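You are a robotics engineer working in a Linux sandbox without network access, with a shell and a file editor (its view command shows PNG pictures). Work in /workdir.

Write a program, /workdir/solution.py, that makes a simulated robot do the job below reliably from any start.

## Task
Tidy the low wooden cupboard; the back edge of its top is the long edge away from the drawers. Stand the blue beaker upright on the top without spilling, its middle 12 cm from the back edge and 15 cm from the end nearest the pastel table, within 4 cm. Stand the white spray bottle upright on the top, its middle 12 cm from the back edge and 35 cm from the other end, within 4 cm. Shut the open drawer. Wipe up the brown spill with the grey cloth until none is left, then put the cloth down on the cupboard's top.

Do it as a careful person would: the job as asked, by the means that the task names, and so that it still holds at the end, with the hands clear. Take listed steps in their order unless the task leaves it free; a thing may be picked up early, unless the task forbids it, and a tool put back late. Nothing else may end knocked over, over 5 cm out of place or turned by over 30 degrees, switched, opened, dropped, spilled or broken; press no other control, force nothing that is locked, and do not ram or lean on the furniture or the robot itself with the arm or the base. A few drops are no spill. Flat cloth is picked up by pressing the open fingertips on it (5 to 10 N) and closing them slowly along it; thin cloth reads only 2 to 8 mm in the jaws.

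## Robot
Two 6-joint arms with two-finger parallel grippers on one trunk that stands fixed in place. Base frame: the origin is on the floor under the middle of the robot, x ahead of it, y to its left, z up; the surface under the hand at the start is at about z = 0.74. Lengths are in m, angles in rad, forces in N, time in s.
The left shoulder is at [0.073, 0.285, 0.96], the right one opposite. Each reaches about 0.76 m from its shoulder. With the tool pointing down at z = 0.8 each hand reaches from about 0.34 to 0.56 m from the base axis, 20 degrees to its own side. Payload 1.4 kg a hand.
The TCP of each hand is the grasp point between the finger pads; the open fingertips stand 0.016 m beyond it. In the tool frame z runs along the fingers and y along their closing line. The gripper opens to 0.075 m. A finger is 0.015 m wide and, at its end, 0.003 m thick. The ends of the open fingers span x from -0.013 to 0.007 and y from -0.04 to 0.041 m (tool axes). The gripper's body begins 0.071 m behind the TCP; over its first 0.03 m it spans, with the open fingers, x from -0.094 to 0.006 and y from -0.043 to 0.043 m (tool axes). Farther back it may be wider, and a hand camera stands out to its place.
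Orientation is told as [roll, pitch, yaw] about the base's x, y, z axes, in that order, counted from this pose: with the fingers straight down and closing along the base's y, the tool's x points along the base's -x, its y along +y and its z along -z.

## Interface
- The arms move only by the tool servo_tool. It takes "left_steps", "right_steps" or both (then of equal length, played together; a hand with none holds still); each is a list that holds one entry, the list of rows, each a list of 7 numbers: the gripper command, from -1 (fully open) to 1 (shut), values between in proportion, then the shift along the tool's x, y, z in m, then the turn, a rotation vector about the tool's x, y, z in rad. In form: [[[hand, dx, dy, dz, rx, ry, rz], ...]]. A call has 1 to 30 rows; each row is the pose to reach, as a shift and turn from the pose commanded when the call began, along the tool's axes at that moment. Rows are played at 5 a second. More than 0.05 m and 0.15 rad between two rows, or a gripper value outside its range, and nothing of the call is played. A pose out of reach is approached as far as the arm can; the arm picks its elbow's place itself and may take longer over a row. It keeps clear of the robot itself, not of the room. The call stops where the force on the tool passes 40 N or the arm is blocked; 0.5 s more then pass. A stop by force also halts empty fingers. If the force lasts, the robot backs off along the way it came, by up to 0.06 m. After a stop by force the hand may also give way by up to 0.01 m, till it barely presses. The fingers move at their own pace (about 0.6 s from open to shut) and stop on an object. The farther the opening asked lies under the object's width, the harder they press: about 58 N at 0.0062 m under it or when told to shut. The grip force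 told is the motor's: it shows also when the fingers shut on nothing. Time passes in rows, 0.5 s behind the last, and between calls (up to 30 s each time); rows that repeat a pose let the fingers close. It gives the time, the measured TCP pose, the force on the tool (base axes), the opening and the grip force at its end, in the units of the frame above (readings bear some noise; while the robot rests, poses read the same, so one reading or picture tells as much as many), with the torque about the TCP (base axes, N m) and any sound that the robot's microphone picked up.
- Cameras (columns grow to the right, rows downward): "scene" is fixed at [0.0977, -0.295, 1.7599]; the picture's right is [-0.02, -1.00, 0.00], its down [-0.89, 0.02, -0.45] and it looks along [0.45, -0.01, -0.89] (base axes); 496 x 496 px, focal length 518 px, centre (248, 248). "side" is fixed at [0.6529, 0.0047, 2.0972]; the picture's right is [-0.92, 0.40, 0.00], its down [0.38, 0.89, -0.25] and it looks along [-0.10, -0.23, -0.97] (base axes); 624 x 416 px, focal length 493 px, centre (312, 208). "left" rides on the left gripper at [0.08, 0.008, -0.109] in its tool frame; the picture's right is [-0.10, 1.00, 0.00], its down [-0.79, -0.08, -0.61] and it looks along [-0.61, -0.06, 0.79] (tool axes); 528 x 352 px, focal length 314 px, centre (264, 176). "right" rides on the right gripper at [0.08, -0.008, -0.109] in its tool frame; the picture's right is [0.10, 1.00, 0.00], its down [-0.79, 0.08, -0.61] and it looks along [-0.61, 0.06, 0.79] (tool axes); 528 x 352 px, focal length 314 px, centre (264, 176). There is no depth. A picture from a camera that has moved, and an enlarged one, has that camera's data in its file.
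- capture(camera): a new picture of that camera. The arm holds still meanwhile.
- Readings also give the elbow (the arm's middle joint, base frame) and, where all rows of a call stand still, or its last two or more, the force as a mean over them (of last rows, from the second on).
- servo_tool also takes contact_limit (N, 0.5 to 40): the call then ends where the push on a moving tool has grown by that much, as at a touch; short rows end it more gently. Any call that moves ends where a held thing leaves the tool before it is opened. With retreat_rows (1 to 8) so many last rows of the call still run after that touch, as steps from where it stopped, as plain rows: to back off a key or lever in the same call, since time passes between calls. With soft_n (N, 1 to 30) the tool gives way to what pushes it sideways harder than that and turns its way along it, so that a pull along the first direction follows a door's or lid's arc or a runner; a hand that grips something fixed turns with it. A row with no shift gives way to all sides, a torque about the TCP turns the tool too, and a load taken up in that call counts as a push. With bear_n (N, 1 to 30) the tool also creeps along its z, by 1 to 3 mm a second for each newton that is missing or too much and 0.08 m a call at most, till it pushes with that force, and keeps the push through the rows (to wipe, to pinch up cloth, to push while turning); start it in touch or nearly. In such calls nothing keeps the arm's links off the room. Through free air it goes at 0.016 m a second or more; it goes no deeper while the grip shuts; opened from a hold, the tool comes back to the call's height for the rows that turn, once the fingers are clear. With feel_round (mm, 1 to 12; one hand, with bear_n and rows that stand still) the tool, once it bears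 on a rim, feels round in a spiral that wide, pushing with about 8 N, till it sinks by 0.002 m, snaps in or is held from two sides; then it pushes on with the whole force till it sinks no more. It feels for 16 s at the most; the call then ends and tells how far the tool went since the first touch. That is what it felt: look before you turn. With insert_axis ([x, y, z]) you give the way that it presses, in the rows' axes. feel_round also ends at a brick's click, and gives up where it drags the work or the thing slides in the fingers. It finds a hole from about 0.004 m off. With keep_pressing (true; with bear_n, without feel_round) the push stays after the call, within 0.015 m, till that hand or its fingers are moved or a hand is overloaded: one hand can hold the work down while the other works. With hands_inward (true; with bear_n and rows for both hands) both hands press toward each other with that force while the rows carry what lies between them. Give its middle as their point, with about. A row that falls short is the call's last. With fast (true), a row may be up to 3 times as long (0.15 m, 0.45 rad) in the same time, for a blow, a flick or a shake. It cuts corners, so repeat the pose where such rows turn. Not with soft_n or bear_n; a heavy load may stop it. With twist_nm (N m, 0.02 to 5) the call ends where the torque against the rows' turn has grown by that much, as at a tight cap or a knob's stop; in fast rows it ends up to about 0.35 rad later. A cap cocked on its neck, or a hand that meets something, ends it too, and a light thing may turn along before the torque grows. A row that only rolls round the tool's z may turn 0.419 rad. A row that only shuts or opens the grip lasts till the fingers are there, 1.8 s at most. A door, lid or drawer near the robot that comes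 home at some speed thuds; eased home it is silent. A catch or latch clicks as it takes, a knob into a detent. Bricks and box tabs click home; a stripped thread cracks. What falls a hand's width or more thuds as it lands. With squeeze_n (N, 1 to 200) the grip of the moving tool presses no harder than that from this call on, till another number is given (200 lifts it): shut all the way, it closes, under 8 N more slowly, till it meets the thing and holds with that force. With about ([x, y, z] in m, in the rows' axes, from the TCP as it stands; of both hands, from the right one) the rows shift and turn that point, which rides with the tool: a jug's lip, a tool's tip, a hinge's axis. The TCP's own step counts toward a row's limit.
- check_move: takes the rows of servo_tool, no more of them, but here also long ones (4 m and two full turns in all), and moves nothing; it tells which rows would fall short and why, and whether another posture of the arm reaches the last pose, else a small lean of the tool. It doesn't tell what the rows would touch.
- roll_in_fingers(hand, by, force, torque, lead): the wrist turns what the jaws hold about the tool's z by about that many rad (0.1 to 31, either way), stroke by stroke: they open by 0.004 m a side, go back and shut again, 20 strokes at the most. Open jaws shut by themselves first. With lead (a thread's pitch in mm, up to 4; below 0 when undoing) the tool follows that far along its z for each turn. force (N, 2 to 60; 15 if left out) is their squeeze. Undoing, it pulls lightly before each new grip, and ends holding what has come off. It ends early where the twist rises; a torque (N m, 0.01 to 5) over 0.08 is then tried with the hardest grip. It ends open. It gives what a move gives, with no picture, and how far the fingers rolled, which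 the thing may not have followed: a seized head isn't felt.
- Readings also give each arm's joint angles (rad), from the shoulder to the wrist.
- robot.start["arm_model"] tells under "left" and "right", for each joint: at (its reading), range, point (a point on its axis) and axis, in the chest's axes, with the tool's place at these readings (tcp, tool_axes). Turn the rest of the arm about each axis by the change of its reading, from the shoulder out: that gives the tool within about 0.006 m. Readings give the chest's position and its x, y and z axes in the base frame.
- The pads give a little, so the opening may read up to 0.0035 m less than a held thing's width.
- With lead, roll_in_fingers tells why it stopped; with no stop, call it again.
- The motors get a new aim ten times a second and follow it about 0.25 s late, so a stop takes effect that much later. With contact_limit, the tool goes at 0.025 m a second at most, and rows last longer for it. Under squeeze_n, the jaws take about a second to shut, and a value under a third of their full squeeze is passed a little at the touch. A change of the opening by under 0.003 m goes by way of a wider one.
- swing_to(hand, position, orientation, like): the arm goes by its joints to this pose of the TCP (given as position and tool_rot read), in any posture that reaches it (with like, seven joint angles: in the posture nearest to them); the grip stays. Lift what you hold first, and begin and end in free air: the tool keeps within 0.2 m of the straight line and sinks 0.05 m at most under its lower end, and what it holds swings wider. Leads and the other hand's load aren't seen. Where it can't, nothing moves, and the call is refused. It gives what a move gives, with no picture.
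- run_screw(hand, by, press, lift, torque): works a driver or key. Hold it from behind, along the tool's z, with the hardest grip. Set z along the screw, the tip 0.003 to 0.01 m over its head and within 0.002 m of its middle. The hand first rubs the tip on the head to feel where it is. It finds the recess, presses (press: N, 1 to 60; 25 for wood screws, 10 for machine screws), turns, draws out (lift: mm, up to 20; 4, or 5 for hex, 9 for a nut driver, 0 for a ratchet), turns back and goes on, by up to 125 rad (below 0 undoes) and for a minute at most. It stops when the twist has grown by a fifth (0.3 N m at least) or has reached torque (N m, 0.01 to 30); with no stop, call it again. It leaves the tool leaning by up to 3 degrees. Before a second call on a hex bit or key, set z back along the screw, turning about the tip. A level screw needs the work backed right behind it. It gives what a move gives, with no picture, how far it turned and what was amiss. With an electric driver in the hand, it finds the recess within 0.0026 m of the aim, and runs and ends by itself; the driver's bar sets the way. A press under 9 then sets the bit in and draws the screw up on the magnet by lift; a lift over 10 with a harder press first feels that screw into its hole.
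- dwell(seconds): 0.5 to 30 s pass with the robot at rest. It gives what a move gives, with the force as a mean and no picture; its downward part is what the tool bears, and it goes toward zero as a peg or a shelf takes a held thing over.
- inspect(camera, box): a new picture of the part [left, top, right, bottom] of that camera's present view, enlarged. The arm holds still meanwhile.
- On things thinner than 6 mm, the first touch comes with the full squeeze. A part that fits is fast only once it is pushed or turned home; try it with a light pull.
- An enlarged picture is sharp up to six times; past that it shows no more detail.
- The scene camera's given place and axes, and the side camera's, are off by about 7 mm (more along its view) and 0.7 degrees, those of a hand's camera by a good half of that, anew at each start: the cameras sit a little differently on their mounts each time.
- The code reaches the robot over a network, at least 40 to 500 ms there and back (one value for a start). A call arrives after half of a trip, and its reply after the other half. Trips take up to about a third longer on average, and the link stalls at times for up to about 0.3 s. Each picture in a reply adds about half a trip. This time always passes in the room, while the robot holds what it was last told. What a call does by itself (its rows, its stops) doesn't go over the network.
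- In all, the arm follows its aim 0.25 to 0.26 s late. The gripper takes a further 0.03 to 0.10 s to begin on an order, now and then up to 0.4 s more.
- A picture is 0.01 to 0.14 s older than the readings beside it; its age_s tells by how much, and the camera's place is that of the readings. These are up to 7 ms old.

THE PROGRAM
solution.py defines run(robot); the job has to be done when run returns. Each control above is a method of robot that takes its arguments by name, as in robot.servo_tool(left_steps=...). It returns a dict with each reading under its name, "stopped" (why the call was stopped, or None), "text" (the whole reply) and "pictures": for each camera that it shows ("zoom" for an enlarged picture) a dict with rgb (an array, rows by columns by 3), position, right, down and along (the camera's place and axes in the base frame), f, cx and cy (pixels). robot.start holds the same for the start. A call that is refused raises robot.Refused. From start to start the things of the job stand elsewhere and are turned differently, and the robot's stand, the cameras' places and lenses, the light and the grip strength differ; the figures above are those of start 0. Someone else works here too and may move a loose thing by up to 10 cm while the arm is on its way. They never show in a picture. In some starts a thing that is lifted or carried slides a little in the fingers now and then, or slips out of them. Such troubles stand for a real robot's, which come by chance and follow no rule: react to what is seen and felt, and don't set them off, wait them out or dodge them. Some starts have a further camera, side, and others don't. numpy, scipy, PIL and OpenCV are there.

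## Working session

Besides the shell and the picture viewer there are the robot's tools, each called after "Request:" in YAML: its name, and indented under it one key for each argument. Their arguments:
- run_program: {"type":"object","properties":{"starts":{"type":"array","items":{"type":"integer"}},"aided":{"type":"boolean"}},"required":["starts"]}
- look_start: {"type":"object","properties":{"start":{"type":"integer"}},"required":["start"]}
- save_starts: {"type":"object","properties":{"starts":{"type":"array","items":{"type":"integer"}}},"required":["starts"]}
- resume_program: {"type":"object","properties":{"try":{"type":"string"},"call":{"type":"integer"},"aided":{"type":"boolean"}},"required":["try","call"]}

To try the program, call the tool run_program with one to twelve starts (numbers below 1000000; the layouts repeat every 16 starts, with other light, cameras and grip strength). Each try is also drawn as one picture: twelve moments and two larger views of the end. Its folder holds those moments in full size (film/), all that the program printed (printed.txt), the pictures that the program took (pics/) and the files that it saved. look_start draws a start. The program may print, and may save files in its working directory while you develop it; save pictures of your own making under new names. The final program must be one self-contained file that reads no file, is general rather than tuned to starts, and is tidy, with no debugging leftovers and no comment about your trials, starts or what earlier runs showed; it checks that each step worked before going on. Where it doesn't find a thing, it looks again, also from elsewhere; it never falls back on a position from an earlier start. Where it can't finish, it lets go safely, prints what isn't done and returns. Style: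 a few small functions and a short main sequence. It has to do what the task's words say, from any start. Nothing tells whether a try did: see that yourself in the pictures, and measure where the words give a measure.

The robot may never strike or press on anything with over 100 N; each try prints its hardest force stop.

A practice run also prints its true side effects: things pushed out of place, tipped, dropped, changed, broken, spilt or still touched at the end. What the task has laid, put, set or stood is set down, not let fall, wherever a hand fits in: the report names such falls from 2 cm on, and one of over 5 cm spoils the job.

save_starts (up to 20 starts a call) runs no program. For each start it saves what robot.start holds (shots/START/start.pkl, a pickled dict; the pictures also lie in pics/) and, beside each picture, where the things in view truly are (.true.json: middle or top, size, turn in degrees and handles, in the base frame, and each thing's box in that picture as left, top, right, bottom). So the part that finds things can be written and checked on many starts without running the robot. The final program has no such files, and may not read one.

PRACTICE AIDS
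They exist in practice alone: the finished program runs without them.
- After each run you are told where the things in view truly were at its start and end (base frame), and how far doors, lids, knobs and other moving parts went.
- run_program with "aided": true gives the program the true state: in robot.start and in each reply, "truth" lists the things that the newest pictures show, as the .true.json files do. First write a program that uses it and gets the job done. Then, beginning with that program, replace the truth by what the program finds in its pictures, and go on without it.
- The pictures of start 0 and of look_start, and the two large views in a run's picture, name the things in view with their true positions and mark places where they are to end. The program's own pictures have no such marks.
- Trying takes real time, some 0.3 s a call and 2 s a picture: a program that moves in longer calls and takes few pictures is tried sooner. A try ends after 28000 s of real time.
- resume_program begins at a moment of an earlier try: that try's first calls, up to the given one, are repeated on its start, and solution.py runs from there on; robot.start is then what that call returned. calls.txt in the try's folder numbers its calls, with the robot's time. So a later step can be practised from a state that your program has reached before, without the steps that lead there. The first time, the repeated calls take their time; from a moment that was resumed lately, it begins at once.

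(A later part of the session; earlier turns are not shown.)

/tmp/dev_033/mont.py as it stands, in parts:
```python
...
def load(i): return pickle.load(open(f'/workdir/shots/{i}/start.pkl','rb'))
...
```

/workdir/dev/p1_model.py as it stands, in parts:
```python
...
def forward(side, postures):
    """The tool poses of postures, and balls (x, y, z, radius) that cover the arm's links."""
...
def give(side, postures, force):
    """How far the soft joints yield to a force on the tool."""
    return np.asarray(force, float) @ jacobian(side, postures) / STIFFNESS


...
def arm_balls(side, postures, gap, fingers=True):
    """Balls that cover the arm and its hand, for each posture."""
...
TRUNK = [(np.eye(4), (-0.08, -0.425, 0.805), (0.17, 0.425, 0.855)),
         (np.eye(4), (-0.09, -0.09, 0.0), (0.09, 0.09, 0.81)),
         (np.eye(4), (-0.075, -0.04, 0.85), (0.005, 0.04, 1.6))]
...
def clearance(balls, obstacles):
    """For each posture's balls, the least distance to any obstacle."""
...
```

```bash
cd /workdir/dev; cat p3_see.py p4_look.py; cat dbg.py
```

```text
# ---------------------------------------------------------------- seeing
# A thing's shape is a list of convex parts (colour, corner points); the bottle's nozzle points along its x.

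def rings(*levels):
    """Corner points of a round part; a level is (height, half length, half width)."""
    around = heading(np.linspace(0, 2 * np.pi, 28, endpoint=False))
    return np.vstack([around * [long, wide, 0] + height * UP for height, long, wide in levels])


def slab(half, *profile):
    return np.array([[x, y, z] for x, z in profile for y in (-half, half)])


BODY = np.array([[0.0, 0.052, 0.028], [0.097, 0.0535, 0.029], [0.113, 0.05, 0.0273], [0.137, 0.038, 0.021],
                 [0.165, 0.0223, 0.0197], [0.184, 0.014, 0.0137], [0.21, 0.0135, 0.0135]])
TRIGGER = slab(0.006, (0.037, 0.202), (0.044, 0.202), (0.0465, 0.221), (0.04, 0.245), (0.032, 0.245))
HEEL = slab(0.012, (-0.041, 0.232), (-0.031, 0.226), (-0.018, 0.24), (-0.023, 0.268), (-0.033, 0.262))
SHAPES = {
    'beaker': [('blue', rings((0, 0.04, 0.04), (0.13, 0.0445, 0.0445)))],
    'bottle': [('white', rings(*pair)) for pair in zip(BODY, BODY[1:])] + [
        ('orange', rings((0.21, 0.0163, 0.0163), (0.228, 0.0163, 0.0163))),
        ('orange', rings((0.228, 0.01, 0.01), (0.24, 0.01, 0.01))),
        ('white', slab(0.012, (-0.023, 0.24), (0.01, 0.241), (0.043, 0.249), (0.043, 0.27), (-0.023, 0.268))),
        ('orange', slab(0.008, (0.043, 0.25), (0.0575, 0.25), (0.0575, 0.266), (0.043, 0.266))),
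        ('orange', TRIGGER), ('white', HEEL)],
    'sponge': [('green', slab(0.03, (-0.045, 0.008), (0.045, 0.008), (0.045, 0.03), (-0.045, 0.03)))]}
YAWS = {'beaker': [0.0], 'bottle': np.arange(16) * np.pi / 8, 'sponge': np.arange(8) * np.pi / 8}
CELL = 0.0015
FLAT = np.moveaxis(np.mgrid[-END:END:CELL, FRONT + 0.01:BACK:CELL, 0:1][..., 0], 0, -1)    # points all over the top


def bounds(name):
    points = np.vstack([points for _, points in SHAPES[name]])
    return points.min(0), points.max(0)


def grid(xs, ys, step):
    """Points of a level grid over these ranges."""
    return np.mgrid[xs[0]:xs[1]:step, ys[0]:ys[1]:step, 0:1].reshape(3, -1).T


def project(picture, points):
    seen = np.asarray(points) - picture['position']
    depth = np.maximum(seen @ picture['along'], 0.01)
    return np.stack([picture['cx'] - 0.5 + picture['f'] * (seen @ picture['right']) / depth,
                     picture['cy'] - 0.5 + picture['f'] * (seen @ picture['down']) / depth], -1)


def sample(picture, image, points):
    """An image's values where rows of points show in the picture; nan outside it."""
    return cv2.remap(image, np.float32(project(picture, points)), None, cv2.INTER_LINEAR, borderValue=[np.nan] * 3)


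def blur(image, pixels):
    return cv2.GaussianBlur(image, (0, 0), pixels)


def ramp(values, low, high):
    return np.clip((values - low) / (high - low), 0, 1)


def logs(picture):
    return np.log(blur(np.float32(picture['rgb']), 0.8) + 8)


def colours(picture):
    """For each colour, how much every pixel looks like it, from 0 to 1."""
    red, green, blue = logs(picture).transpose(2, 0, 1)
    lit = ramp(green, 3.2, 3.9)
    return {'wood': np.exp(-((red - green - 0.16) / 0.13) ** 4 - ((green - blue - 0.26) / 0.17) ** 4) * ramp(green, 3.9, 4.8),
            'blue': ramp(blue - red, -0.05, 0.25) * ramp(blue - green, -0.3, -0.12) * lit,
            'green': ramp(green - np.maximum(red, blue), 0.05, 0.25) * lit,
            'orange': ramp(red - blue, 0.5, 1.3) * ramp(red, 4.0, 4.9),
            'white': ramp(blue - np.abs(red - blue - 0.06), 3.9, 5.4)}


def outline(picture, shape, frame, spacing):
    """The colour edges that a thing shows: for each colour, points and their outward directions in its frame."""
    canvas, hulls = np.full(picture['rgb'].shape[:2], -1, np.float32), {}
    eye = local(frame, picture['position'])
    for part in np.argsort([-np.linalg.norm(points.mean(0) - eye) for _, points in shape]):
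        pixels = np.int32(16 * project(picture, place(frame, shape[part][1])))
        hulls[part] = cv2.convexHull(pixels, returnPoints=False)[:, 0]
        cv2.fillConvexPoly(canvas, pixels[hulls[part]], int(part), shift=4)
    names, edges = np.array([colour for colour, _ in shape] + ['']), {}
    pixel = np.linalg.norm(eye) / picture['f']
    for part, hull in hulls.items():
        loop = shape[part][1][np.append(hull, hull[0])]
        length = np.append(0, np.cumsum(np.linalg.norm(np.diff(loop, axis=0), axis=1)))
        marks = np.arange(0, length[-1], spacing)
        points, ahead = (np.column_stack([np.interp(marks + lead, length, axis) for axis in loop.T]) for lead in (0, 1e-5))
        out = np.cross(ahead - points, points - eye)
        out /= np.linalg.norm(out, axis=1, keepdims=True)
        sides = place(frame, [points - 2 * pixel * out, points + 2 * pixel * out])
        x, y = np.int32(project(picture, sides) + 0.5).transpose(2, 0, 1)
        inner, outer = np.int32(canvas[np.clip(y, 0, canvas.shape[0] - 1), np.clip(x, 0, canvas.shape[1] - 1)])
        within = ((x > 8) & (y > 8) & (x < canvas.shape[1] - 8) & (y < canvas.shape[0] - 8)).all(0)
        shown = within & (inner == part) & (names[outer] != names[part])
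        edges.setdefault(shape[part][0], []).extend(np.stack([points, out], 1)[shown])
    return {colour: np.array(pairs) for colour, pairs in edges.items() if pairs}


def contrast(picture, maps, edges, frames, rim):
    """For each frame, how much more the colours show a rim's width inside the edges than outside them.

    White in shade can be darker than what lies behind it, so its edges count either way."""
    total = np.zeros(len(frames))
    for colour, pairs in edges.items():
        inner, outer = (sample(picture, maps[colour], place(frames, pairs[:, 0] + side * pairs[:, 1])) for side in (-rim, rim))
        step = np.nan_to_num(inner - outer)
        total += (np.maximum(step, -0.8 * step) if colour == 'white' else step).sum(1)
    return total / max(sum(map(len, edges.values())), 30)


def softened(picture, maps, point, rim):
    pixels = 0.7 * rim * picture['f'] / np.linalg.norm(point - picture['position'])
    return {colour: blur(image, pixels) for colour, image in maps.items()}


def top_edges():
    """The back edge and the ends of the top: wood lies inside them and none beyond."""
    points = np.vstack([np.linspace((-END, BACK, 0), (END, BACK, 0), 40)]
                       + [np.linspace((x, FRONT, 0), (x, BACK, 0), 20) for x in (-END, END)])
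    return {'wood': np.stack([points, np.repeat([(0, 1, 0), (-1, 0, 0), (1, 0, 0)], (40, 20, 20), 0)], 1)}


def find_top(picture, rng):
    """The frame of the cupboard's top, which has its drawers toward the robot, and how well it fits."""
    face, maps = grid((-0.4, 0.4), (-0.2, 0.2), 0.08), colours(picture)
    found, span = np.array([0.4, 0.0, 0.0]), np.array([0.6, 1.0, 1.2])

    def frames(p):
        return pose(np.column_stack([p[:, :2], np.full(len(p), TOP)]), np.arctan2(p[:, 1], p[:, 0]) - np.pi / 2 + p[:, 2])

    def value(p):
        covered = np.nan_to_num(sample(picture, soft['wood'], place(frames(p), face))).mean(1)
        return contrast(picture, soft, top_edges(), frames(p), rim) + 20 * rim * covered

    for rim, count in ((0.03, 1500), (0.012, 500), (0.004, 200)):
        soft = softened(picture, maps, TOP * UP, rim)
        match, found = best(value, found - span, found + span, rng, count)
        span = np.array([4, 4, 6]) * rim
    return frames(found[None])[0], match


def aligned(picture, top, span, rng):
    """A picture with its camera turned by up to span, so that it shows the top in its known place; None if it does not."""
    maps, turn = colours(picture), np.zeros(3)

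    def value(p):
        return contrast(picture, soft, top_edges(), turned(top, picture['position'], p), rim) - 0.04 * ((p / span) ** 2).sum(1)

    for rim, reach in ((0.012, span), (0.004, span / 4)):
        soft = softened(picture, maps, top[:3, 3], rim)
        match, turn = best(value, turn - reach, turn + reach, rng)
    say('aligned', round(match, 2), np.degrees(turn).round(1))  #DBG
    if match > 0.08:
        undo = Rotation.from_rotvec(-turn)
        return {**picture, **{axis: undo.apply(np.array(picture[axis])) for axis in ('right', 'down', 'along')}}


def search(picture, name, top):
    """The frame on the cupboard's top in which a thing shows best, roughly."""
    soft, tried = softened(picture, colours(picture), top[:3, 3], 0.007), []
    shifts = grid((-0.11, 0.11), (-0.12, 0.12), 0.008) @ top[:3, :3].T
    for middle in place(top, grid((-0.33, 0.34), (-0.12, 0.13), 0.22)):
        for yaw in YAWS[name]:
            frames = pose(middle + shifts, np.full(len(shifts), bearing(top[:3, 0]) + yaw))
            edges = outline(picture, SHAPES[name], pose(middle, bearing(top[:3, 0]) + yaw), 0.008)
            values = contrast(picture, soft, edges, frames, 0.007)
            tried.append((values.max(), frames[values.argmax()]))
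    return max(tried, key=lambda pair: pair[0])[1]


def fit(picture, name, frame, spans, rng, pivot):
    """The frame near this one (by spans of shift, and of turn about the pivot) that fits a picture, and how well."""
    maps, spans, found = colours(picture), np.array(spans) + 1e-9, np.zeros(6)

    def frames(p):
        return shifted(turned(frame, pivot, p[:, 3:]), p[:, :3])

    def value(p):
        return contrast(picture, soft, edges, frames(p), rim) - 0.01 * ((p / spans) ** 2).sum(1)

    for rim, reach in ((0.006, 1.0), (0.003, 0.6), (0.0015, 0.3), (0.0015, 0.15)):
        soft = softened(picture, maps, pivot, rim)
        edges = outline(picture, SHAPES[name], frames(found[None])[0], 0.002)
        match, found = best(value, found - reach * spans, found + reach * spans, rng, 200, 14)
    return frames(found[None])[0], match


def drawer_gap(picture, top):
    """How far the drawer stands out, if its grey inside shows behind its wooden front."""
    gaps, across = np.mgrid[0.03:0.25:0.002, -0.38:0.38:0.01]
    red, _, blue = logs(picture).transpose(2, 0, 1)
    rims = np.stack([across, FRONT - gaps, np.full_like(gaps, DRAWER_HIGH - TOP)], -1)
    inside, front = (sample(picture, red - blue, place(top, rims + (0, back, 0))) for back in (0.03, 0.01))
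    edge = (ramp(np.nan_to_num(front - inside), 0, 0.5) * (inside < 0.25)).mean(1)
    say('drawer edge', edge.max(), gaps[edge.argmax(), 0])  #DBG
    if edge.max() > 0.18:
        return gaps[edge.argmax(), 0]


def flat_view(picture, top, boxes):
    """The colours at the points of FLAT, against that of the wood; nan where one of the boxes stands in the way."""
    image = logs(picture)
    for frame, low, high in boxes:
        corners = place(frame, list(product(*zip(np.subtract(low, 0.015), np.add(high, 0.015)))))
        if ((corners - picture['position']) @ picture['along']).min() > 0.03:
            cv2.fillConvexPoly(image, cv2.convexHull(np.int32(project(picture, corners))), [np.nan] * 3)
    view = sample(picture, image, place(top, FLAT))
    return view - np.nanmedian(view, (0, 1))


def patches(mask, least):
    """The parts of a mask over FLAT that are at least so many points wide."""
    return cv2.morphologyEx(np.uint8(mask), cv2.MORPH_OPEN, np.ones((least, least))) > 0


def grown(mask, margin):
    return cv2.dilate(np.uint8(mask), np.ones((2 * round(margin / CELL) + 1,) * 2)) > 0


def cloth_depth(view):
    """For each point of FLAT, how far it lies inside the grey cloth."""
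    grey = (view[..., 0] - view[..., 2] < -0.18) & (view[..., 1] > -0.9)
    solid = cv2.morphologyEx(cv2.medianBlur(np.uint8(grey), 7), cv2.MORPH_CLOSE, np.ones((17, 17)))
    return CELL * cv2.distanceTransform(np.pad(solid, 1), cv2.DIST_L2, 5)[1:-1, 1:-1]


def puddle(view):
    """Which points of FLAT are browner and darker than the wood."""
    return patches((view[..., 0] - view[..., 2] > 0.22) & (view[..., 2] < -0.35), 7)


def stands_out(image, by):
    """Which points of FLAT exceed those close around them by so much; a soft shadow does not."""
    levels = np.uint8(np.clip(128 + 20 * np.nan_to_num(image) / by, 0, 255))
    return patches(np.int16(levels) - cv2.medianBlur(levels, 21) >= 20, 3) & np.isfinite(image)


def stains(view):
    """Which points of FLAT are a little browner or much darker than the wood around them."""
    return stands_out(view[..., 0] - view[..., 2], 0.045) | stands_out(-view[..., 2], 0.3) | puddle(view)


# ---------------------------------------------------------------- looking

# Postures, but for the yaw.
FOLDED, HELD_OUT, LOOKOUT = (-0.75, 2.0, 0.75, 0, 0), (1.0, 1.6, -1.0, 0, 0), (-0.3, 1.7, 1.35, 0, 0)


def hidden(picture, balls, points):
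    """For each posture's balls, the share of the points that they hide from a camera."""
    rays = points - picture['position']
    rays /= np.linalg.norm(rays, axis=1, keepdims=True)
    centres = balls[..., :3] - picture['position']
    misses = (centres ** 2).sum(-1)[..., None] - (centres @ rays.T) ** 2
    return (misses < (balls[..., 3:] + 0.02) ** 2).any(-2).mean(-1)


def park(cell):
    """Rest the arms, folded or else held out low, clear of everything and where they hide least from the scene camera."""
    points = np.vstack([place(cell.top, np.mgrid[-END:END:19j, FRONT:BACK:9j, 0:0.15:2j].reshape(3, -1).T),
                        *(place(frame, np.linspace(low, high, 60)) for frame, low, high in cell.boxes())])
    postures = np.array([(yaw, *bends) for bends in (FOLDED, HELD_OUT) for yaw in np.linspace(-2.2, 2.2, 23)])
    for arm in cell.arms:
        if not arm.parked:
            balls = arm_balls(arm.side, postures, OPEN)
            cost = (hidden(cell.robot.start['pictures']['scene'], balls, points) + (clearance(balls, arm.obstacles()) < 0.06)
                    + 0.004 * np.abs(postures[:, 0] - arm.posture[0]) + 0.15 * (postures[:, 1] > 0))
            arm.travel(postures[cost.argmin()])
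            arm.parked = True


def close_up(cell, points):
    """An enlarged picture of the part of the scene that shows these points."""
    picture = cell.robot.start['pictures']['scene']
    pixels, size = project(picture, points), picture['rgb'].shape[1::-1]
    box = [*np.clip(pixels.min(0), 0, np.subtract(size, 20)), *np.clip(pixels.max(0), 20, size)]
    reply = cell.robot.inspect(camera='scene', box=[int(edge) for edge in box])
    note(cell, 'zoom', reply['pictures']['zoom'], reply)  #DBG
    return reply['pictures']['zoom']


def views(cell):
    """Pictures of the cupboard's top from one place after another, each with how far its camera may be turned off."""
    yield cell.picture('scene'), 0
    if 'side' in cell.robot.start['pictures']:
        yield cell.picture('side'), 0.025
    targets = place(cell.top, [(END - 0.15, 0, 0), (0.15 - END, 0, 0)])
    for arm, target in sorted(product(cell.arms, targets), key=lambda pair: np.linalg.norm(pair[1] - SHOULDER[pair[0].side])):
        posture = np.array([bearing(target - SHOULDER[arm.side]), *LOOKOUT])
        if slack(posture) > 0 and clearance(arm_balls(arm.side, posture, OPEN), arm.obstacles()) > 0.05:
            arm.travel(posture)
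            picture = cell.picture(arm.side)
            park(cell)
            yield picture, 0.12


def find(cell, name, finder):
    """What the finder makes out in the first view that shows it."""
    for picture, span in views(cell):
        picture = aligned(picture, cell.top, span, cell.rng) if span else picture
        found = picture and finder(cell, picture)
        if found is not None:
            return found
    raise Trouble(f'the {name} is not to be seen')


def open_view(cell, picture):
    """The colours over the top, but for where the robot or a thing stands in the way."""
    balls = np.vstack([arm_balls(arm.side, arm.posture, OPEN)[0] for arm in cell.arms])
    arms = [(pose(ball[:3]), [-0.7 * ball[3]] * 3, [0.7 * ball[3]] * 3) for ball in balls]
    return flat_view(picture, cell.top, cell.boxes() + TRUNK[:1] + arms)


def spot(cell, picture, name):
    """Note and return a thing's frame, if the picture shows it standing on the top."""
    rough = search(picture, name, cell.top)
    frame, match = fit(picture, name, rough, (0.015, 0.015, 0, 0, 0, 0.3), cell.rng, rough[:3, 3])
    say('spot', name, round(match, 2), local(cell.top, frame[:3, 3]))  #DBG
    if match > 0.14:
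        cell.things[name] = frame
        return frame


def spot_all(cell, picture):
    for name in SHAPES:
        spot(cell, picture, name)


def survey(cell, picture):
    """Note where the cupboard, its drawer and the things on it are; True if the cupboard shows well."""
    top, match = find_top(picture, cell.rng)
    if match > 0.15 or cell.top is None:
        cell.top = top
        cell.drawer = drawer_gap(picture, top) or cell.drawer
        spot_all(cell, picture)
    return match > 0.15


def sees_cupboard(cell):
    return any(survey(cell, picture) for picture, _ in views(cell))


def sight(arm, name, span):
    """A thing's frame as this arm reads places, from the hand's camera; the scene tells if the thing has been moved."""
    cell, known = arm.cell, arm.cell.things[name]
    spot(cell, cell.picture('scene'), name)
    picture = cell.picture(arm.side)
    for seen in [cell.things[name], known] if apart(cell.things[name], known) > 0.015 else [known]:
        frame = shifted(seen, arm.offset)
        pivot = frame[:3, 3] + GRASPS[name].height * UP
        fitted, match = fit(picture, name, frame, (span, span, span, 0.12, 0.12, 0.2), cell.rng, pivot)
        offset = arm.offset + place(fitted, local(frame, pivot)) - pivot
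        say('sight', name, round(match, 2), offset - arm.offset, np.degrees(Rotation.from_matrix(fitted[:3, :3] @ frame[:3, :3].T).as_rotvec()).round(1), 'MOVED' * (seen is not known))  #DBG
        if match > 0.14 and np.linalg.norm(offset) < 0.065:
            cell.things[name], arm.offset = seen, offset
            return shifted(seen, offset)
    raise Trouble(f'the {name} is not where it was')
import pickle  #DBG
np.set_printoptions(precision=4, suppress=True, linewidth=250)  #DBG
LOG, MOVES, TRUE = [], [], {}  #DBG
def say(*a): print(*a, file=open('trace.txt', 'a'))  #DBG
def dump(): pickle.dump((LOG, MOVES), open('log.pkl', 'wb'))  #DBG
def note(cell, cam, pic, r):  #DBG
    tr = r.get('truth', [])  #DBG
    LOG.append((str(len(LOG)), cam, pic, {a.side: a.tool for a in cell.arms}, tr))  #DBG
    say('PIC', len(LOG) - 1, cam, [(t['name'][-6:], t['centre'], t.get('tilt'), t.get('now')) for t in tr if t['name'] in ('water beaker', 'cleaning spray', 'top low cupboard drawer', 'sponge', 'dusting rag')])  #DBG
```

```bash
cd /workdir/runs; ls | tail -30; d=$(ls -d 041*150*); echo $d; ls $d; grep -n "STEP wipe" -A70 $d/trace.txt | cut -c1-230
```

```text
036_start0
036_start10
036_start2
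036_start8
037_start0
037_start6
038_start128
038_start130
038_start131
038_start132
038_start133
038_start134
038_start135
038_start137
038_start138
038_start139
038_start142
038_start143
039_start135
040_start135
041_start135
041_start138
041_start143
041_start144
041_start148
041_start149
041_start150
041_start153
041_start155
041_start158
041_start150
calls.txt
film
film.png
log.pkl
pics
printed.txt
solution.py
trace.txt
129:STEP wipe up the spill and put the cloth down
130-PIC 22 scene []
131-PIC 23 scene []
132-spot beaker 0.36 [0.2834 0.115  0.    ]
133-spot bottle 0.25 [-0.1094  0.1229  0.    ]
134-spot sponge 0.36 [ 0.1167 -0.0366  0.    ]
135-PIC 24 scene []
136-cloth 0.11397675 [-0.276 -0.081  0.   ]
137-plan wipe left -1.2817 [ 0.      3.5792 -0.0128  0.3556  0.0017  0.3573]
138-plan wipe right 0.0149 [ 0.0036  2.4362 -0.0125  0.2614  0.0124  0.1236]
139-PIC 25 scene []
140-    r 30 t 280.3 [0.6039, -0.5112, 0.9835] err [ 35. -81. 148.] F [-5.8, 3.0, -1.9] gap 0.0748 q [-0.42  0.8   0.82  0.79  0.09  0.23] lag [  5. -22.  35. -24.   8.  20.]   
141-    r 6 t 282.2 [0.5742, -0.4248, 0.8434] err [5. 6. 7.] F [1.8, 0.3, 2.1] gap 0.0748 q [-0.24  1.06  0.76  1.03  0.01  0.03] lag [  7. -26.  23. -25.  15.  15.]   
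142-PIC 26 scene []
143-bare 0.0
144-    r 2 t 283.6 [0.573, -0.424, 0.8086] err [4. 7. 8.] F [2.4, -0.2, 1.2] gap 0.0748 q [-0.24  1.09  0.85  0.93  0.01  0.03] lag [  8. -21.  10.  -6.  15.  15.]   
145-    r 1 t 284.4 [0.5696, -0.4274, 0.8006] err [ 0.  3. -0.] F [-10.3, 3.3, 0.5] gap 0.0748 q [-0.25  1.11  0.84  0.94 -0.    0.02] lag [ 12. -16.   7.  -4.  16.  14.]   
146-    r 2 t 285.5 [0.57, -0.4278, 0.7869] err [1. 3. 1.] F [-7.3, 0.9, 2.3] gap 0.0748 q [-0.25  1.12  0.86  0.9  -0.    0.02] lag [ 10. -16.   2.   1.  16.  14.]   
147-    r 2 t 286.5 [0.5699, -0.4273, 0.775] err [1. 3. 1.] F [1.1, 0.0, 1.1] gap 0.0748 q [-0.25  1.14  0.88  0.86 -0.    0.02] lag [ 12. -19.   7.  -1.  16.  16.]   
148-    r 2 t 287.6 [0.5708, -0.4275, 0.7641] err [2. 3. 2.] F [3.3, 0.0, 2.4] gap 0.0748 q [-0.25  1.15  0.9   0.83 -0.    0.02] lag [ 12. -19.   4.  -1.  16.  14.]   
149-    r 2 t 288.7 [0.5711, -0.4278, 0.7625] err [ 2.  3. 12.] F [-2.4, 1.2, 5.5] gap 0.0746 q [-0.25  1.16  0.9   0.82 -0.    0.02] lag [ 12. -34.  -5.  22.  14.  14.]   
150-    r 3 t 290.0 [0.5705, -0.428, 0.7603] err [ 1.  3. 13.] F [-10.7, 2.3, 9.2] gap 0.0746 q [-0.24  1.16  0.9   0.82 -0.02  0.02] lag [ 15. -56. -18.  23.  -0.  18.]   
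151-    r 29 t 313.9 [0.5705, -0.4283, 0.7624] err [1. 2. 2.] F [10.8, -3.1, 3.5] gap 0.0044 q [-0.24  1.16  0.89  0.83 -0.01  0.02] lag [ 14. -13.  -7.   8.   7.  14.]   
152-    r 1 t 314.8 [0.5703, -0.4284, 0.7621] err [1. 2. 2.] F [5.3, -2.0, 3.5] gap 0.0044 q [-0.25  1.16  0.89  0.83 -0.01  0.02] lag [ 12. -13.  -5.   8.   9.  14.]   
153-    r 14 t 318.4 [0.3744, -0.3321, 0.8031] err [ 1.  2. -7.] F [6.7, -0.7, -3.0] gap 0.0044 q [-0.12  0.44  2.01  0.58 -0.02  0.17] lag [ 13.  18. -11.   0.  16.   2.]   
154-    r 1 t 319.2 [0.3775, -0.3322, 0.796] err [4. 2. 1.] F [-0.6, 0.4, 3.8] gap 0.0044 q [-0.12  0.45  2.03  0.53 -0.02  0.17] lag [ 13.  -9. -10.   5.  16.   2.]   
155-    r 2 t 320.3 [0.3763, -0.3316, 0.7841] err [3. 3. 1.] F [-0.1, -0.7, 1.9] gap 0.0044 q [-0.11  0.48  2.05  0.5  -0.02  0.17] lag [15. -9. -9.  9. 16.  4.]   
156-    r 2 t 321.4 [0.3764, -0.3315, 0.7718] err [3. 3. 0.] F [-0.1, -0.3, 1.1] gap 0.0044 q [-0.11  0.52  2.06  0.45 -0.02  0.17] lag [ 15.  -6. -10.   7.  16.   4.]   
157-    r 2 t 322.4 [0.3771, -0.3311, 0.7605] err [3. 3. 4.] F [-2.1, -1.1, 5.4] gap 0.0044 q [-0.11  0.55  2.06  0.41 -0.02  0.17] lag [ 16. -20. -12.  20.  16.   4.]   
158-    r 1 t 323.3 [0.377, -0.3312, 0.7587] err [ 3.  3. 10.] F [-2.1, -0.4, 9.3] gap 0.0044 q [-0.11  0.55  2.06  0.4  -0.02  0.17] lag [ 16. -37. -17.  42.  16.   4.]   
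159-    r 7 t 325.1 [0.2946, -0.3307, 0.7597] err [38.  3.  1.] F [5.8, 0.4, 6.4] gap 0.0044 q [-0.15  0.3   2.49  0.19 -0.01  0.14] lag [  43.   33. -120.  -47.   20.   42.]   
160-    r 2 t 326.0 [0.2945, -0.3307, 0.7596] err [76.  6.  1.] F [4.1, -0.3, 7.4] gap 0.0044 q [-0.15  0.3   2.49  0.19 -0.01  0.14] lag [  95.  144. -266.   -6.   16.   94.]   
161-    r 3 t 327.2 [0.2984, -0.3423, 0.7573] err [42. 15. -1.] F [-3.0, 4.0, 7.8] gap 0.0044 q [-0.2   0.4   2.34  0.34  0.01  0.09] lag [ 100.  125. -237.  116.   46.  101.]   
162-    r 3 t 328.5 [0.2849, -0.3562, 0.7584] err [70. 17. -0.] F [5.1, 2.3, 8.1] gap 0.0044 q [-0.27  0.32  2.46  0.23  0.03  0.02] lag [ 162.  144. -258.   41.   48.  165.]   
163-    r 10 t 331.2 [0.4377, -0.3536, 0.7588] err [64.  5.  0.] F [-6.1, -0.2, 7.2] gap 0.0044 q [-0.15  0.73  1.75  0.54 -0.02  0.14] lag [  50.  144. -311.  193.   -1.   43.]   
164-    r 5 t 332.8 [0.3829, -0.3545, 0.7588] err [74.  8.  0.] F [6.3, -0.3, 6.9] gap 0.0044 q [-0.18  0.56  2.05  0.38 -0.02  0.12] lag [  85.  133. -308.   58.   13.   86.]   
165-    r 5 t 334.5 [0.4173, -0.3725, 0.7573] err [44. 10. -1.] F [-6.3, 2.5, 6.6] gap 0.0044 q [-0.2   0.74  1.73  0.62 -0.02  0.09] lag [  75.  142. -315.  213.   26.   71.]   
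166-    r 3 t 335.7 [0.3985, -0.3794, 0.7584] err [69. 13. -0.] F [6.7, 0.8, 6.9] gap 0.0044 q [-0.24  0.63  1.93  0.45  0.    0.05] lag [  98.  130. -308.   84.   30.   96.]   
167-    r 4 t 337.2 [0.3334, -0.3718, 0.7592] err [77. 10.  0.] F [6.2, -0.3, 6.2] gap 0.0044 q [-0.26  0.43  2.27  0.28  0.    0.03] lag [ 131.  130. -280.   27.   15.  128.]   
168-    r 4 t 338.4 [0.3001, -0.3722, 0.7592] err [121.  19.   1.] F [6.0, -0.3, 8.4] gap 0.0044 q [-0.3   0.33  2.44  0.2   0.01 -0.01] lag [ 316.  225. -369.   16.    7.  311.]   
169-    r 5 t 340.1 [0.3164, -0.3756, 0.7566] err [60. 30. -2.] F [-6.6, 1.5, 10.6] gap 0.0044 q [-0.28  0.54  2.14  0.5  -0.    0.  ] lag [ 203.  211. -369.  259.   15.  194.]   
170-    r 4 t 341.6 [0.2985, -0.4026, 0.7578] err [103.  33.  -1.] F [5.2, 3.5, 9.3] gap 0.0044 q [-0.42  0.42  2.3   0.33  0.06 -0.13] lag [ 320.  188. -333.  120.   47.  323.]   
171-    r 11 t 344.4 [0.4723, -0.3928, 0.7582] err [99. 13. -1.] F [-9.7, -0.1, 7.1] gap 0.0044 q [-0.22  0.86  1.48  0.67 -0.02  0.07] lag [ 110.  248. -516.  297.  -22.  104.]   
172-    r 7 t 346.5 [0.3895, -0.3987, 0.7588] err [116.  21.   0.] F [5.4, -0.5, 6.3] gap 0.0044 q [-0.3   0.59  1.99  0.39  0.02 -0.01] lag [ 204.  203. -423.   96.   21.  201.]   
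173-    r 6 t 348.3 [0.4457, -0.4125, 0.7574] err [73. 18. -1.] F [-6.3, 0.3, 7.5] gap 0.0044 q [-0.27  0.88  1.47  0.76 -0.03  0.01] lag [ 129.  234. -497.  316.    7.  124.]   
174-    r 5 t 350.0 [0.41, -0.4257, 0.759] err [110.  22.   0.] F [7.6, -0.2, 5.5] gap 0.0044 q [-0.35  0.69  1.82  0.49  0.02 -0.06] lag [ 198.  196. -430.  133.   25.  193.]   
175-    r 3 t 351.3 [0.3703, -0.413, 0.759] err [114.  17.   0.] F [6.1, -1.3, 5.8] gap 0.0044 q [-0.35  0.55  2.06  0.36  0.01 -0.06] lag [ 221.  191. -398.   76.    6.  217.]   
176-    r 6 t 352.7 [0.3133, -0.4092, 0.7595] err [172.  37.   1.] F [6.8, -0.2, 9.9] gap 0.0044 q [-0.42  0.37  2.37  0.18  0.05 -0.12] lag [ 568.  221. -377.  -17.    7.  571.]   
177-    r 6 t 354.6 [0.3544, -0.3884, 0.7564] err [98. 41. -2.] F [-6.3, -0.2, 10.7] gap 0.0044 q [-0.27  0.65  1.93  0.6  -0.05  0.02] lag [ 299.  288. -523.  325.  -42.  292.]   
178-    r 6 t 356.6 [0.3182, -0.4223, 0.7583] err [161.  48.  -0.] F [6.9, 2.3, 10.8] gap 0.0044 q [-0.46  0.44  2.26  0.28  0.08 -0.16] lag [ 525.  199. -362.   63.   42.  529.]   
179-    r 9 t 359.0 [0.3739, -0.2986, 0.7568] err [117.  35.  -2.] F [-4.9, -4.2, 11.4] gap 0.0044 q [-0.01  0.6   2.    0.51 -0.05  0.28] lag [ 178.  339. -607.  282.  -46.  172.]   
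180-    r 7 t 361.1 [0.3111, -0.3193, 0.7592] err [172.  49.   0.] F [5.1, 2.2, 9.1] gap 0.0044 q [-0.12  0.31  2.48  0.14  0.01  0.18] lag [ 528.  380. -499.  -40.    8.  537.]   
181-    r 8 t 363.3 [0.3833, -0.298, 0.756] err [97. 36. -3.] F [-5.9, -1.1, 11.8] gap 0.0044 q [-0.    0.7   1.85  0.65 -0.06  0.28] lag [ 170.  351. -637.  379.   -6.  162.]   
182-    r 6 t 365.2 [0.3489, -0.3185, 0.7584] err [160.  51.  -0.] F [4.8, 1.8, 10.2] gap 0.0044 q [-0.1   0.44  2.26  0.26  0.01  0.2 ] lag [ 379.  344. -553.   91.   22.  383.]   
183-    r 7 t 367.2 [0.3962, -0.3772, 0.7566] err [111.  53.  -2.] F [-7.6, 3.1, 11.5] gap 0.0044 q [-0.23  0.72  1.78  0.63  0.    0.05] lag [ 283.  295. -557.  349.   19.  279.]   
184-    r 7 t 369.3 [0.3339, -0.4336, 0.7583] err [160.  49.  -0.] F [5.2, 2.7, 12.9] gap 0.0042 q [-0.47  0.49  2.18  0.31  0.07 -0.17] lag [ 489.  194. -368.   72.   38.  490.]   
185-    r 8 t 371.6 [0.4141, -0.3865, 0.7564] err [100.  43.  -2.] F [-9.1, -1.1, 10.4] gap 0.0047 q [-0.23  0.81  1.63  0.74 -0.03  0.06] lag [ 234.  307. -608.  359.  -29.  231.]   
186-    r 6 t 373.4 [0.3711, -0.4237, 0.7581] err [156.  50.  -1.] F [4.8, 3.1, 10.3] gap 0.0047 q [-0.39  0.58  2.02  0.39  0.06 -0.1 ] lag [ 412.  230. -449.  127.   37.  411.]   
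187-    r 9 t 376.0 [0.4346, -0.2971, 0.7569] err [119.  37.  -2.] F [-7.0, -2.9, 8.8] gap 0.0047 q [-0.    0.77  1.67  0.66 -0.05  0.28] lag [ 144.  350. -684.  345.  -40.  137.]   
188-    r 7 t 378.0 [0.3569, -0.3205, 0.7587] err [161.  50.   0.] F [5.6, 1.5, 8.7] gap 0.0047 q [-0.1   0.46  2.23  0.27  0.01  0.19] lag [ 363.  337. -556.   92.   24.  368.]   
189-    r 8 t 380.3 [0.4492, -0.3008, 0.7564] err [105.  33.  -2.] F [-7.3, -1.1, 8.5] gap 0.0047 q [-0.01  0.87  1.5   0.79 -0.06  0.27] lag [ 136.  370. -729.  428.    5.  126.]   
190-    r 6 t 382.1 [0.3959, -0.3183, 0.7585] err [156.  49.  -0.] F [5.5, 2.7, 7.2] gap 0.0047 q [-0.08  0.57  2.04  0.37 -0.01  0.22] lag [ 283.  328. -600.  154.   18.  286.]   
191-    r 7 t 384.2 [0.46, -0.3815, 0.7566] err [116.  49.  -2.] F [-8.2, 3.4, 9.1] gap 0.0047 q [-0.21  0.91  1.42  0.79 -0.01  0.08] lag [ 227.  337. -679.  406.   23.  224.]   
192-    r 7 t 386.3 [0.3851, -0.4299, 0.7583] err [158.  49.  -0.] F [5.2, 1.9, 8.8] gap 0.0044 q [-0.39  0.61  1.96  0.41  0.05 -0.09] lag [ 393.  231. -462.  127.   35.  397.]   
193-    r 8 t 388.5 [0.4736, -0.3901, 0.7565] err [101.  40.  -2.] F [-10.0, 0.3, 8.8] gap 0.0045 q [-0.21  1.    1.24  0.92 -0.04  0.08] lag [ 189.  357. -740.  431.  -23.  188.]   
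194-    r 6 t 390.4 [0.4242, -0.421, 0.7582] err [152.  49.  -0.] F [4.5, 0.5, 8.3] gap 0.0045 q [-0.33  0.72  1.76  0.52  0.04 -0.03] lag [ 327.  263. -538.  184.   31.  331.]   
195-    r 9 t 392.9 [0.4938, -0.2984, 0.757] err [120.  36.  -2.] F [-8.1, -2.5, 8.2] gap 0.0045 q [-0.01  0.97  1.29  0.84 -0.04  0.28] lag [ 113.  392. -804.  416.  -31.  106.]   
196-    r 7 t 394.9 [0.4087, -0.3194, 0.7581] err [155.  51.  -1.] F [7.3, 1.5, 7.1] gap 0.0045 q [-0.08  0.61  1.97  0.4  -0.    0.21] lag [ 271.  325. -611.  168.   25.  274.]   
197-    r 18 t 398.2 [0.5881, -0.3721, 0.8012] err [19. 59. -9.] F [-5.2, 2.3, 1.8] gap 0.0044 q [-0.14  1.37  0.3   1.27 -0.04  0.14] lag [ 122.  257. -502.  298.  -20.  137.]   
198-    r 5 t 399.9 [0.5726, -0.3693, 0.7611] err [  3.  61. -11.] F [-15.7, 2.4, 3.1] gap 0.0044 q [-0.13  1.3   0.61  1.09 -0.04  0.14] lag [ 124.  147. -274.  230.  -20.  137.]   
199-    r 6 t 401.8 [0.5637, -0.4124, 0.7639] err [-6. 18. -8.] F [8.2, -0.6, 0.1] gap 0.0044 q [-0.22  1.11  0.98  0.8  -0.02  0.05] lag [ 135.   86. -127.  130.  -32.  149.]   
```

```bash
cd /workdir/dev; export OMP_NUM_THREADS=1; cat > t_short.py <<'E'
import sys, glob, pickle
exec(open('p1_model.py').read())
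np.set_printoptions(precision=3, suppress=True, linewidth=200)
for d in sorted(glob.glob('../runs/041_*')+glob.glob('../runs/033_*')):
    LOG, M = pickle.load(open(d+'/log.pkl','rb'))
    out=[]
    for k,(side,before,rows,goal,q,_,F,Mo,st) in enumerate(M):
        exp = rows[-1] + give(side,q,F)[0]
        e = np.linalg.norm(forward(side,exp)[0][0,:3,3]-forward(side,q)[0][0,:3,3])
        c = clearance(arm_balls(side,rows,0.005),TRUNK).min()
        ca = clearance(arm_balls(side,q,0.005),TRUNK).min()
        out.append((k,e,c,ca,len(rows)))
    out=np.array(out)
    k=np.argmax(out[:,1]>0.04)
    print(d[8:], 'max e',out[:,1].max().round(3),'min told clear',out[:,2].min().round(3),'min actual',out[:,3].min().round(3), 'first', out[k] if out[k,1]>0.04 else '', 'n', len(out))
E
python t_short.py; cd ../runs; grep -l "leant" */trace.txt; grep -h "leant" */trace.txt | cut -c1-330 | tail -8; grep -il "lean" */printed.txt
```

```text
033_start112 max e 0.094 min told clear 0.03 min actual 0.025 first [3.    0.06  0.187 0.187 2.   ] n 103
033_start39 max e 0.066 min told clear 0.002 min actual 0.014 first [ 2.     0.042  0.174  0.179 18.   ] n 102
033_start41 max e 0.068 min told clear 0.025 min actual 0.025 first [11.     0.042  0.17   0.189  8.   ] n 114
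033_start47 max e 0.089 min told clear -0.004 min actual 0.001 first [ 2.     0.061  0.089  0.189 11.   ] n 99
033_start50 max e 0.142 min told clear -0.056 min actual 0.013 first [ 2.     0.054  0.119  0.196 10.   ] n 101
033_start52 max e 0.118 min told clear -0.012 min actual -0.003 first [11.     0.041  0.097  0.145  6.   ] n 98
033_start56 max e 0.294 min told clear 0.024 min actual 0.025 first [ 2.     0.087  0.097  0.18  14.   ] n 100
033_start60 max e 0.111 min told clear 0.029 min actual 0.029 first [ 2.     0.087  0.087  0.178 19.   ] n 102
033_start67 max e 0.24 min told clear 0.007 min actual 0.008 first [ 2.     0.043  0.095  0.189 12.   ] n 130
033_start70 max e 0.113 min told clear -0.008 min actual -0.001 first [ 2.     0.062  0.089  0.197 12.   ] n 110
033_start81 max e 0.237 min told clear -0.0 min actual 0.015 first [4.    0.048 0.171 0.172 5.   ] n 105
033_start93 max e 0.068 min told clear -0.001 min actual 0.006 first [7.    0.041 0.123 0.121 1.   ] n 103
041_start135 max e 0.06 min told clear 0.01 min actual 0.026 first [ 2.     0.043  0.09   0.178 21.   ] n 117
041_start138 max e 0.11 min told clear 0.015 min actual 0.026 first [4.    0.102 0.163 0.163 4.   ] n 114
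041_start143 max e 0.136 min told clear -0.003 min actual -0.002 first [3.    0.064 0.195 0.2   2.   ] n 114
041_start144 max e 0.339 min told clear 0.013 min actual 0.023 first [ 1.     0.046  0.067  0.069 16.   ] n 108
041_start148 max e 0.128 min told clear -0.014 min actual 0.006 first [34.     0.067  0.03   0.027 18.   ] n 118
041_start149 max e 0.09 min told clear -0.001 min actual 0.007 first [6.    0.048 0.108 0.107 1.   ] n 151
041_start150 max e 0.215 min told clear -0.042 min actual 0.001 first [4.    0.071 0.193 0.193 4.   ] n 178
041_start153 max e 0.062 min told clear 0.011 min actual 0.025 first [ 9.     0.04   0.118  0.119 30.   ] n 113
041_start155 max e 0.117 min told clear 0.027 min actual 0.027 first [ 1.     0.045  0.085  0.085 21.   ] n 104
041_start158 max e 0.089 min told clear 0.018 min actual 0.016 first [35.     0.057  0.094  0.102 30.   ] n 110
033_start50/trace.txt
    r 2 t 243.0 [0.2854, -0.1948, 0.4473] err [-11.  -3.   0.] F [-12.5, 17.5, 2.1] gap 0.0 q [ 0.76  1.87  1.21  0.4  -0.41 -0.29] lag [-210.   -4.   -1.   72.  315.  198.]   ['the right forearm leant on something, up to 11 N']
    r 1 t 244.1 [0.2863, -0.1962, 0.4475] err [-16.   1.   1.] F [-16.0, 17.2, 6.0] gap 0.0 q [ 0.75  1.87  1.21  0.4  -0.41 -0.32] lag [-196.  -10.    4.   86.  331.  199.]   ['the right forearm leant on something, up to 17 N']
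    r 2 t 245.3 [0.2889, -0.1989, 0.449] err [-16.   1.   2.] F [-17.6, 19.7, 2.8] gap 0.0 q [ 0.75  1.87  1.21  0.4  -0.43 -0.34] lag [-179.   -6.    1.   97.  358.  203.]   ['the right forearm leant on something, up to 21 N']
    r 2 t 246.6 [0.2937, -0.2041, 0.4524] err [-14.  -2.   5.] F [-21.3, 23.5, 3.9] gap 0.0 q [ 0.75  1.87  1.22  0.4  -0.47 -0.36] lag [-162.   -3.    2.  109.  361.  205.]   ['the right forearm leant on something, up to 24 N']
    r 1 t 247.7 [0.2949, -0.2061, 0.4525] err [-18.   1.   6.] F [-21.8, 31.4, -3.6] gap 0.0 q [ 0.74  1.87  1.22  0.39 -0.47 -0.38] lag [-142.   -0.    1.  129.  363.  210.]   ['the right forearm leant on something, up to 27 N', 'heard: click']
    r 4 t 249.4 [0.2901, -0.2034, 0.4527] err [-5.  3.  0.] F [-6.7, 17.0, -4.2] gap 0.0 q [ 0.75  1.86  1.23  0.4  -0.45 -0.36] lag [-187.   13.    3.   33.   64.   89.]   ['the right forearm leant on something, up to 29 N']
    r 8 t 251.8 [0.2033, -0.1128, 0.4455] err [  8. -23.  -3.] F [1.0, -1.1, -1.1] gap 0.0 q [ 1.01  1.78  1.33  0.32 -0.16  0.1 ] lag [-277.   38.    0.   40.   52.   88.]   ['the right forearm leant on something, up to 23 N']
002_start3/printed.txt
008_start0/printed.txt
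008_start1/printed.txt
008_start10/printed.txt
009_start0/printed.txt
010_start0/printed.txt
010_start1/printed.txt
010_start10/printed.txt
011_start0/printed.txt
012_start0/printed.txt
014_start0/printed.txt
015_start0/printed.txt
016_start1/printed.txt
017_start0/printed.txt
018_start0/printed.txt
019_start0/printed.txt
020_start0/printed.txt
021_start1/printed.txt
022_start10/printed.txt
023_start1/printed.txt
```

```bash
cd /workdir/runs; grep -n "STEP shut" -A32 033_start50/trace.txt | cut -c1-330; cat 033_start50/printed.txt | cut -c1-400; grep -ih "lean" 023_start1/printed.txt 022_start10/printed.txt | cut -c1-250 | head -5; head -5 038_start128/calls.txt; grep -l leant */calls.txt
```

```text
89:STEP shut the drawer
90-PIC 19 scene []
91-drawer edge 0.44215608 0.096
92-PIC 20 scene []
93-spot beaker 0.26 [0.289 0.111 0.   ]
94-spot bottle 0.18 [-0.103   0.1091  0.    ]
95-spot sponge 0.47 [ 0.2951 -0.035   0.    ]
96-plan push left -0.0302 [-0.1679  0.4597 -0.7622  0.7732  0.7106 -0.48    0.966   0.8661] hard [1025. 1391. 1911. 2959.] elbow [1.62 1.44 1.25 1.  ] slack [0.11 0.26 0.18 0.07] bend [0.44 0.44 0.45 0.45] room [0.064, 0.032, 0.034, 0.026]
97-plan push right -0.0001 [ 0.1216  0.4327 -0.6713  0.3032 -2.5    -0.4336  0.6034 -2.5   ] hard [282. 361. 452. 580.] elbow [1.33 1.27 1.24 1.2 ] slack [0.24 0.19 0.15 0.11] bend [0.39 0.34 0.31 0.28] room [0.006, 0.006, 0.01, 0.005]
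98-    r 30 t 219.3 [0.2058, -0.1032, 0.4479] err [ 10. -14.  -1.] F [0.5, 0.4, -0.4] gap 0.0 q [ 1.01  1.77  1.33  0.32 -0.15  0.11] lag [-13. -10.  22.  -7.   4.   3.]   
99-    r 1 t 220.4 [0.2056, -0.1033, 0.4478] err [ 10. -14.  -1.] F [1.0, 0.4, 1.3] gap 0.0 q [ 1.01  1.77  1.33  0.32 -0.15  0.11] lag [-82.   8.  -2.  12.  20.  31.]   
100-    r 1 t 221.5 [0.2056, -0.1033, 0.4478] err [ 10. -14.  -1.] F [0.6, 0.3, -0.4] gap 0.0 q [ 1.01  1.77  1.33  0.32 -0.15  0.11] lag [-82.   8.  -2.  12.  20.  31.]   
101-    r 2 t 222.6 [0.2056, -0.1033, 0.4478] err [ 10. -14.  -1.] F [0.7, 0.4, -0.1] gap 0.0 q [ 1.01  1.77  1.33  0.32 -0.15  0.11] lag [-147.   14.   -4.   22.   35.   55.]   
102-    r 2 t 223.6 [0.2056, -0.1034, 0.4478] err [ 10. -14.  -1.] F [0.0, -0.1, 0.7] gap 0.0 q [ 1.01  1.77  1.33  0.32 -0.15  0.11] lag [-212.   20.   -5.   32.   51.   80.]   
103-    r 2 t 224.8 [0.2056, -0.1034, 0.4478] err [ 10. -14.  -1.] F [0.0, -0.3, 0.1] gap 0.0 q [ 1.01  1.77  1.33  0.32 -0.15  0.11] lag [-277.   26.   -7.   42.   66.  104.]   
104-    r 4 t 226.5 [0.2245, -0.1254, 0.4488] err [  7. -14.   0.] F [-2.4, -0.1, 3.7] gap 0.0 q [ 0.96  1.78  1.31  0.34 -0.21  0.01] lag [-272.   17.    6.   33.   68.   99.]   
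105-    r 4 t 228.2 [0.2254, -0.1281, 0.4482] err [-11.   2.  -0.] F [-8.5, 6.4, 5.9] gap 0.0 q [ 0.94  1.79  1.29  0.37 -0.19 -0.02] lag [-235.    3.   10.   40.  154.  151.]   
106-    r 3 t 229.7 [0.2252, -0.1294, 0.4485] err [-14.   4.   0.] F [-11.0, 10.6, 6.3] gap 0.0 q [ 0.94  1.8   1.28  0.39 -0.19 -0.03] lag [-223.    1.   -2.   41.  209.  172.]   
107-    r 2 t 231.2 [0.2268, -0.1319, 0.4484] err [-13.   1.   0.] F [-11.1, 10.2, 6.3] gap 0.0 q [ 0.93  1.8   1.28  0.39 -0.19 -0.04] lag [-221.    1.   -7.   35.  254.  172.]   
108-    r 3 t 232.7 [0.2306, -0.139, 0.449] err [-12.  -3.   1.] F [-9.4, 12.7, 2.5] gap 0.0 q [ 0.91  1.81  1.27  0.4  -0.2  -0.06] lag [-224.   -1.  -14.   33.  293.  178.]   
109-    r 1 t 233.9 [0.2346, -0.1421, 0.4486] err [-13.  -0.   0.] F [-11.5, 12.5, 6.8] gap 0.0 q [ 0.89  1.81  1.27  0.4  -0.21 -0.08] lag [-222.   -4.   -9.   34.  306.  182.]   
110-    r 1 t 235.1 [0.2379, -0.1446, 0.4484] err [-13.  -0.   0.] F [-11.5, 12.3, 5.9] gap 0.0 q [ 0.88  1.81  1.26  0.4  -0.21 -0.09] lag [-226.   -5.   -7.   32.  310.  178.]   
111-    r 1 t 236.1 [0.2404, -0.1473, 0.4483] err [-13.  -0.   0.] F [-10.1, 11.3, 7.4] gap 0.0 q [ 0.87  1.82  1.25  0.41 -0.21 -0.1 ] lag [-228.   -3.  -15.   46.  317.  180.]   
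112-    r 3 t 237.6 [0.2461, -0.1557, 0.4484] err [-10.  -6.   0.] F [-10.6, 12.1, 3.3] gap 0.0 q [ 0.86  1.82  1.26  0.4  -0.25 -0.13] lag [-225.   -6.   -7.   29.  335.  175.]   
113-    r 2 t 238.9 [0.2576, -0.1653, 0.4476] err [-7. -7. -0.] F [-10.1, 11.4, 6.6] gap 0.0 q [ 0.83  1.83  1.24  0.4  -0.3  -0.16] lag [-230.   -2.  -11.   34.  317.  179.]   
114-    r 2 t 240.2 [0.2695, -0.1776, 0.4475] err [-6. -8. -0.] F [-8.4, 12.9, 4.3] gap 0.0 q [ 0.8   1.84  1.24  0.39 -0.34 -0.22] lag [-233.   -6.   -2.   34.  312.  172.]   
115-    r 2 t 241.5 [0.2813, -0.1895, 0.4467] err [-5. -9. -1.] F [-9.6, 11.7, 5.6] gap 0.0 q [ 0.77  1.86  1.22  0.39 -0.39 -0.26] lag [-232.   -1.   -5.   47.  298.  173.]   
116-    r 2 t 243.0 [0.2854, -0.1948, 0.4473] err [-11.  -3.   0.] F [-12.5, 17.5, 2.1] gap 0.0 q [ 0.76  1.87  1.21  0.4  -0.41 -0.29] lag [-210.   -4.   -1.   72.  315.  198.]   ['the right forearm leant on something, up to 11 N']
117-    r 1 t 244.1 [0.2863, -0.1962, 0.4475] err [-16.   1.   1.] F [-16.0, 17.2, 6.0] gap 0.0 q [ 0.75  1.87  1.21  0.4  -0.41 -0.32] lag [-196.  -10.    4.   86.  331.  199.]   ['the right forearm leant on something, up to 17 N']
118-    r 2 t 245.3 [0.2889, -0.1989, 0.449] err [-16.   1.   2.] F [-17.6, 19.7, 2.8] gap 0.0 q [ 0.75  1.87  1.21  0.4  -0.43 -0.34] lag [-179.   -6.    1.   97.  358.  203.]   ['the right forearm leant on something, up to 21 N']
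119-    r 2 t 246.6 [0.2937, -0.2041, 0.4524] err [-14.  -2.   5.] F [-21.3, 23.5, 3.9] gap 0.0 q [ 0.75  1.87  1.22  0.4  -0.47 -0.36] lag [-162.   -3.    2.  109.  361.  205.]   ['the right forearm leant on something, up to 24 N']
120-    r 1 t 247.7 [0.2949, -0.2061, 0.4525] err [-18.   1.   6.] F [-21.8, 31.4, -3.6] gap 0.0 q [ 0.74  1.87  1.22  0.39 -0.47 -0.38] lag [-142.   -0.    1.  129.  363.  210.]   ['the right forearm leant on something, up to 27 N', 'heard: click']
121-    r 4 t 249.4 [0.2901, -0.2034, 0.4527] err [-5.  3.  0.] F [-6.7, 17.0, -4.2] gap 0.0 q [ 0.75  1.86  1.23  0.4  -0.45 -0.36] lag [-187.   13.    3.   33.   64.   89.]   ['the right forearm leant on something, up to 29 N']
Done: stand the beaker at its place
Done: stand the bottle at its place
Done: shut the drawer
Done: wipe up the spill and put the cloth down
 [('cleaning spray', [0.361, 0.825, 0.876], 3, None)]
 [('cleaning spray', [0.772, -0.377, 0.878], 19, None)]
1 16.1 s servo_tool
2 21.0 s servo_tool
3 21.2 s capture
4 33.7 s capture
5 35.5 s capture
```

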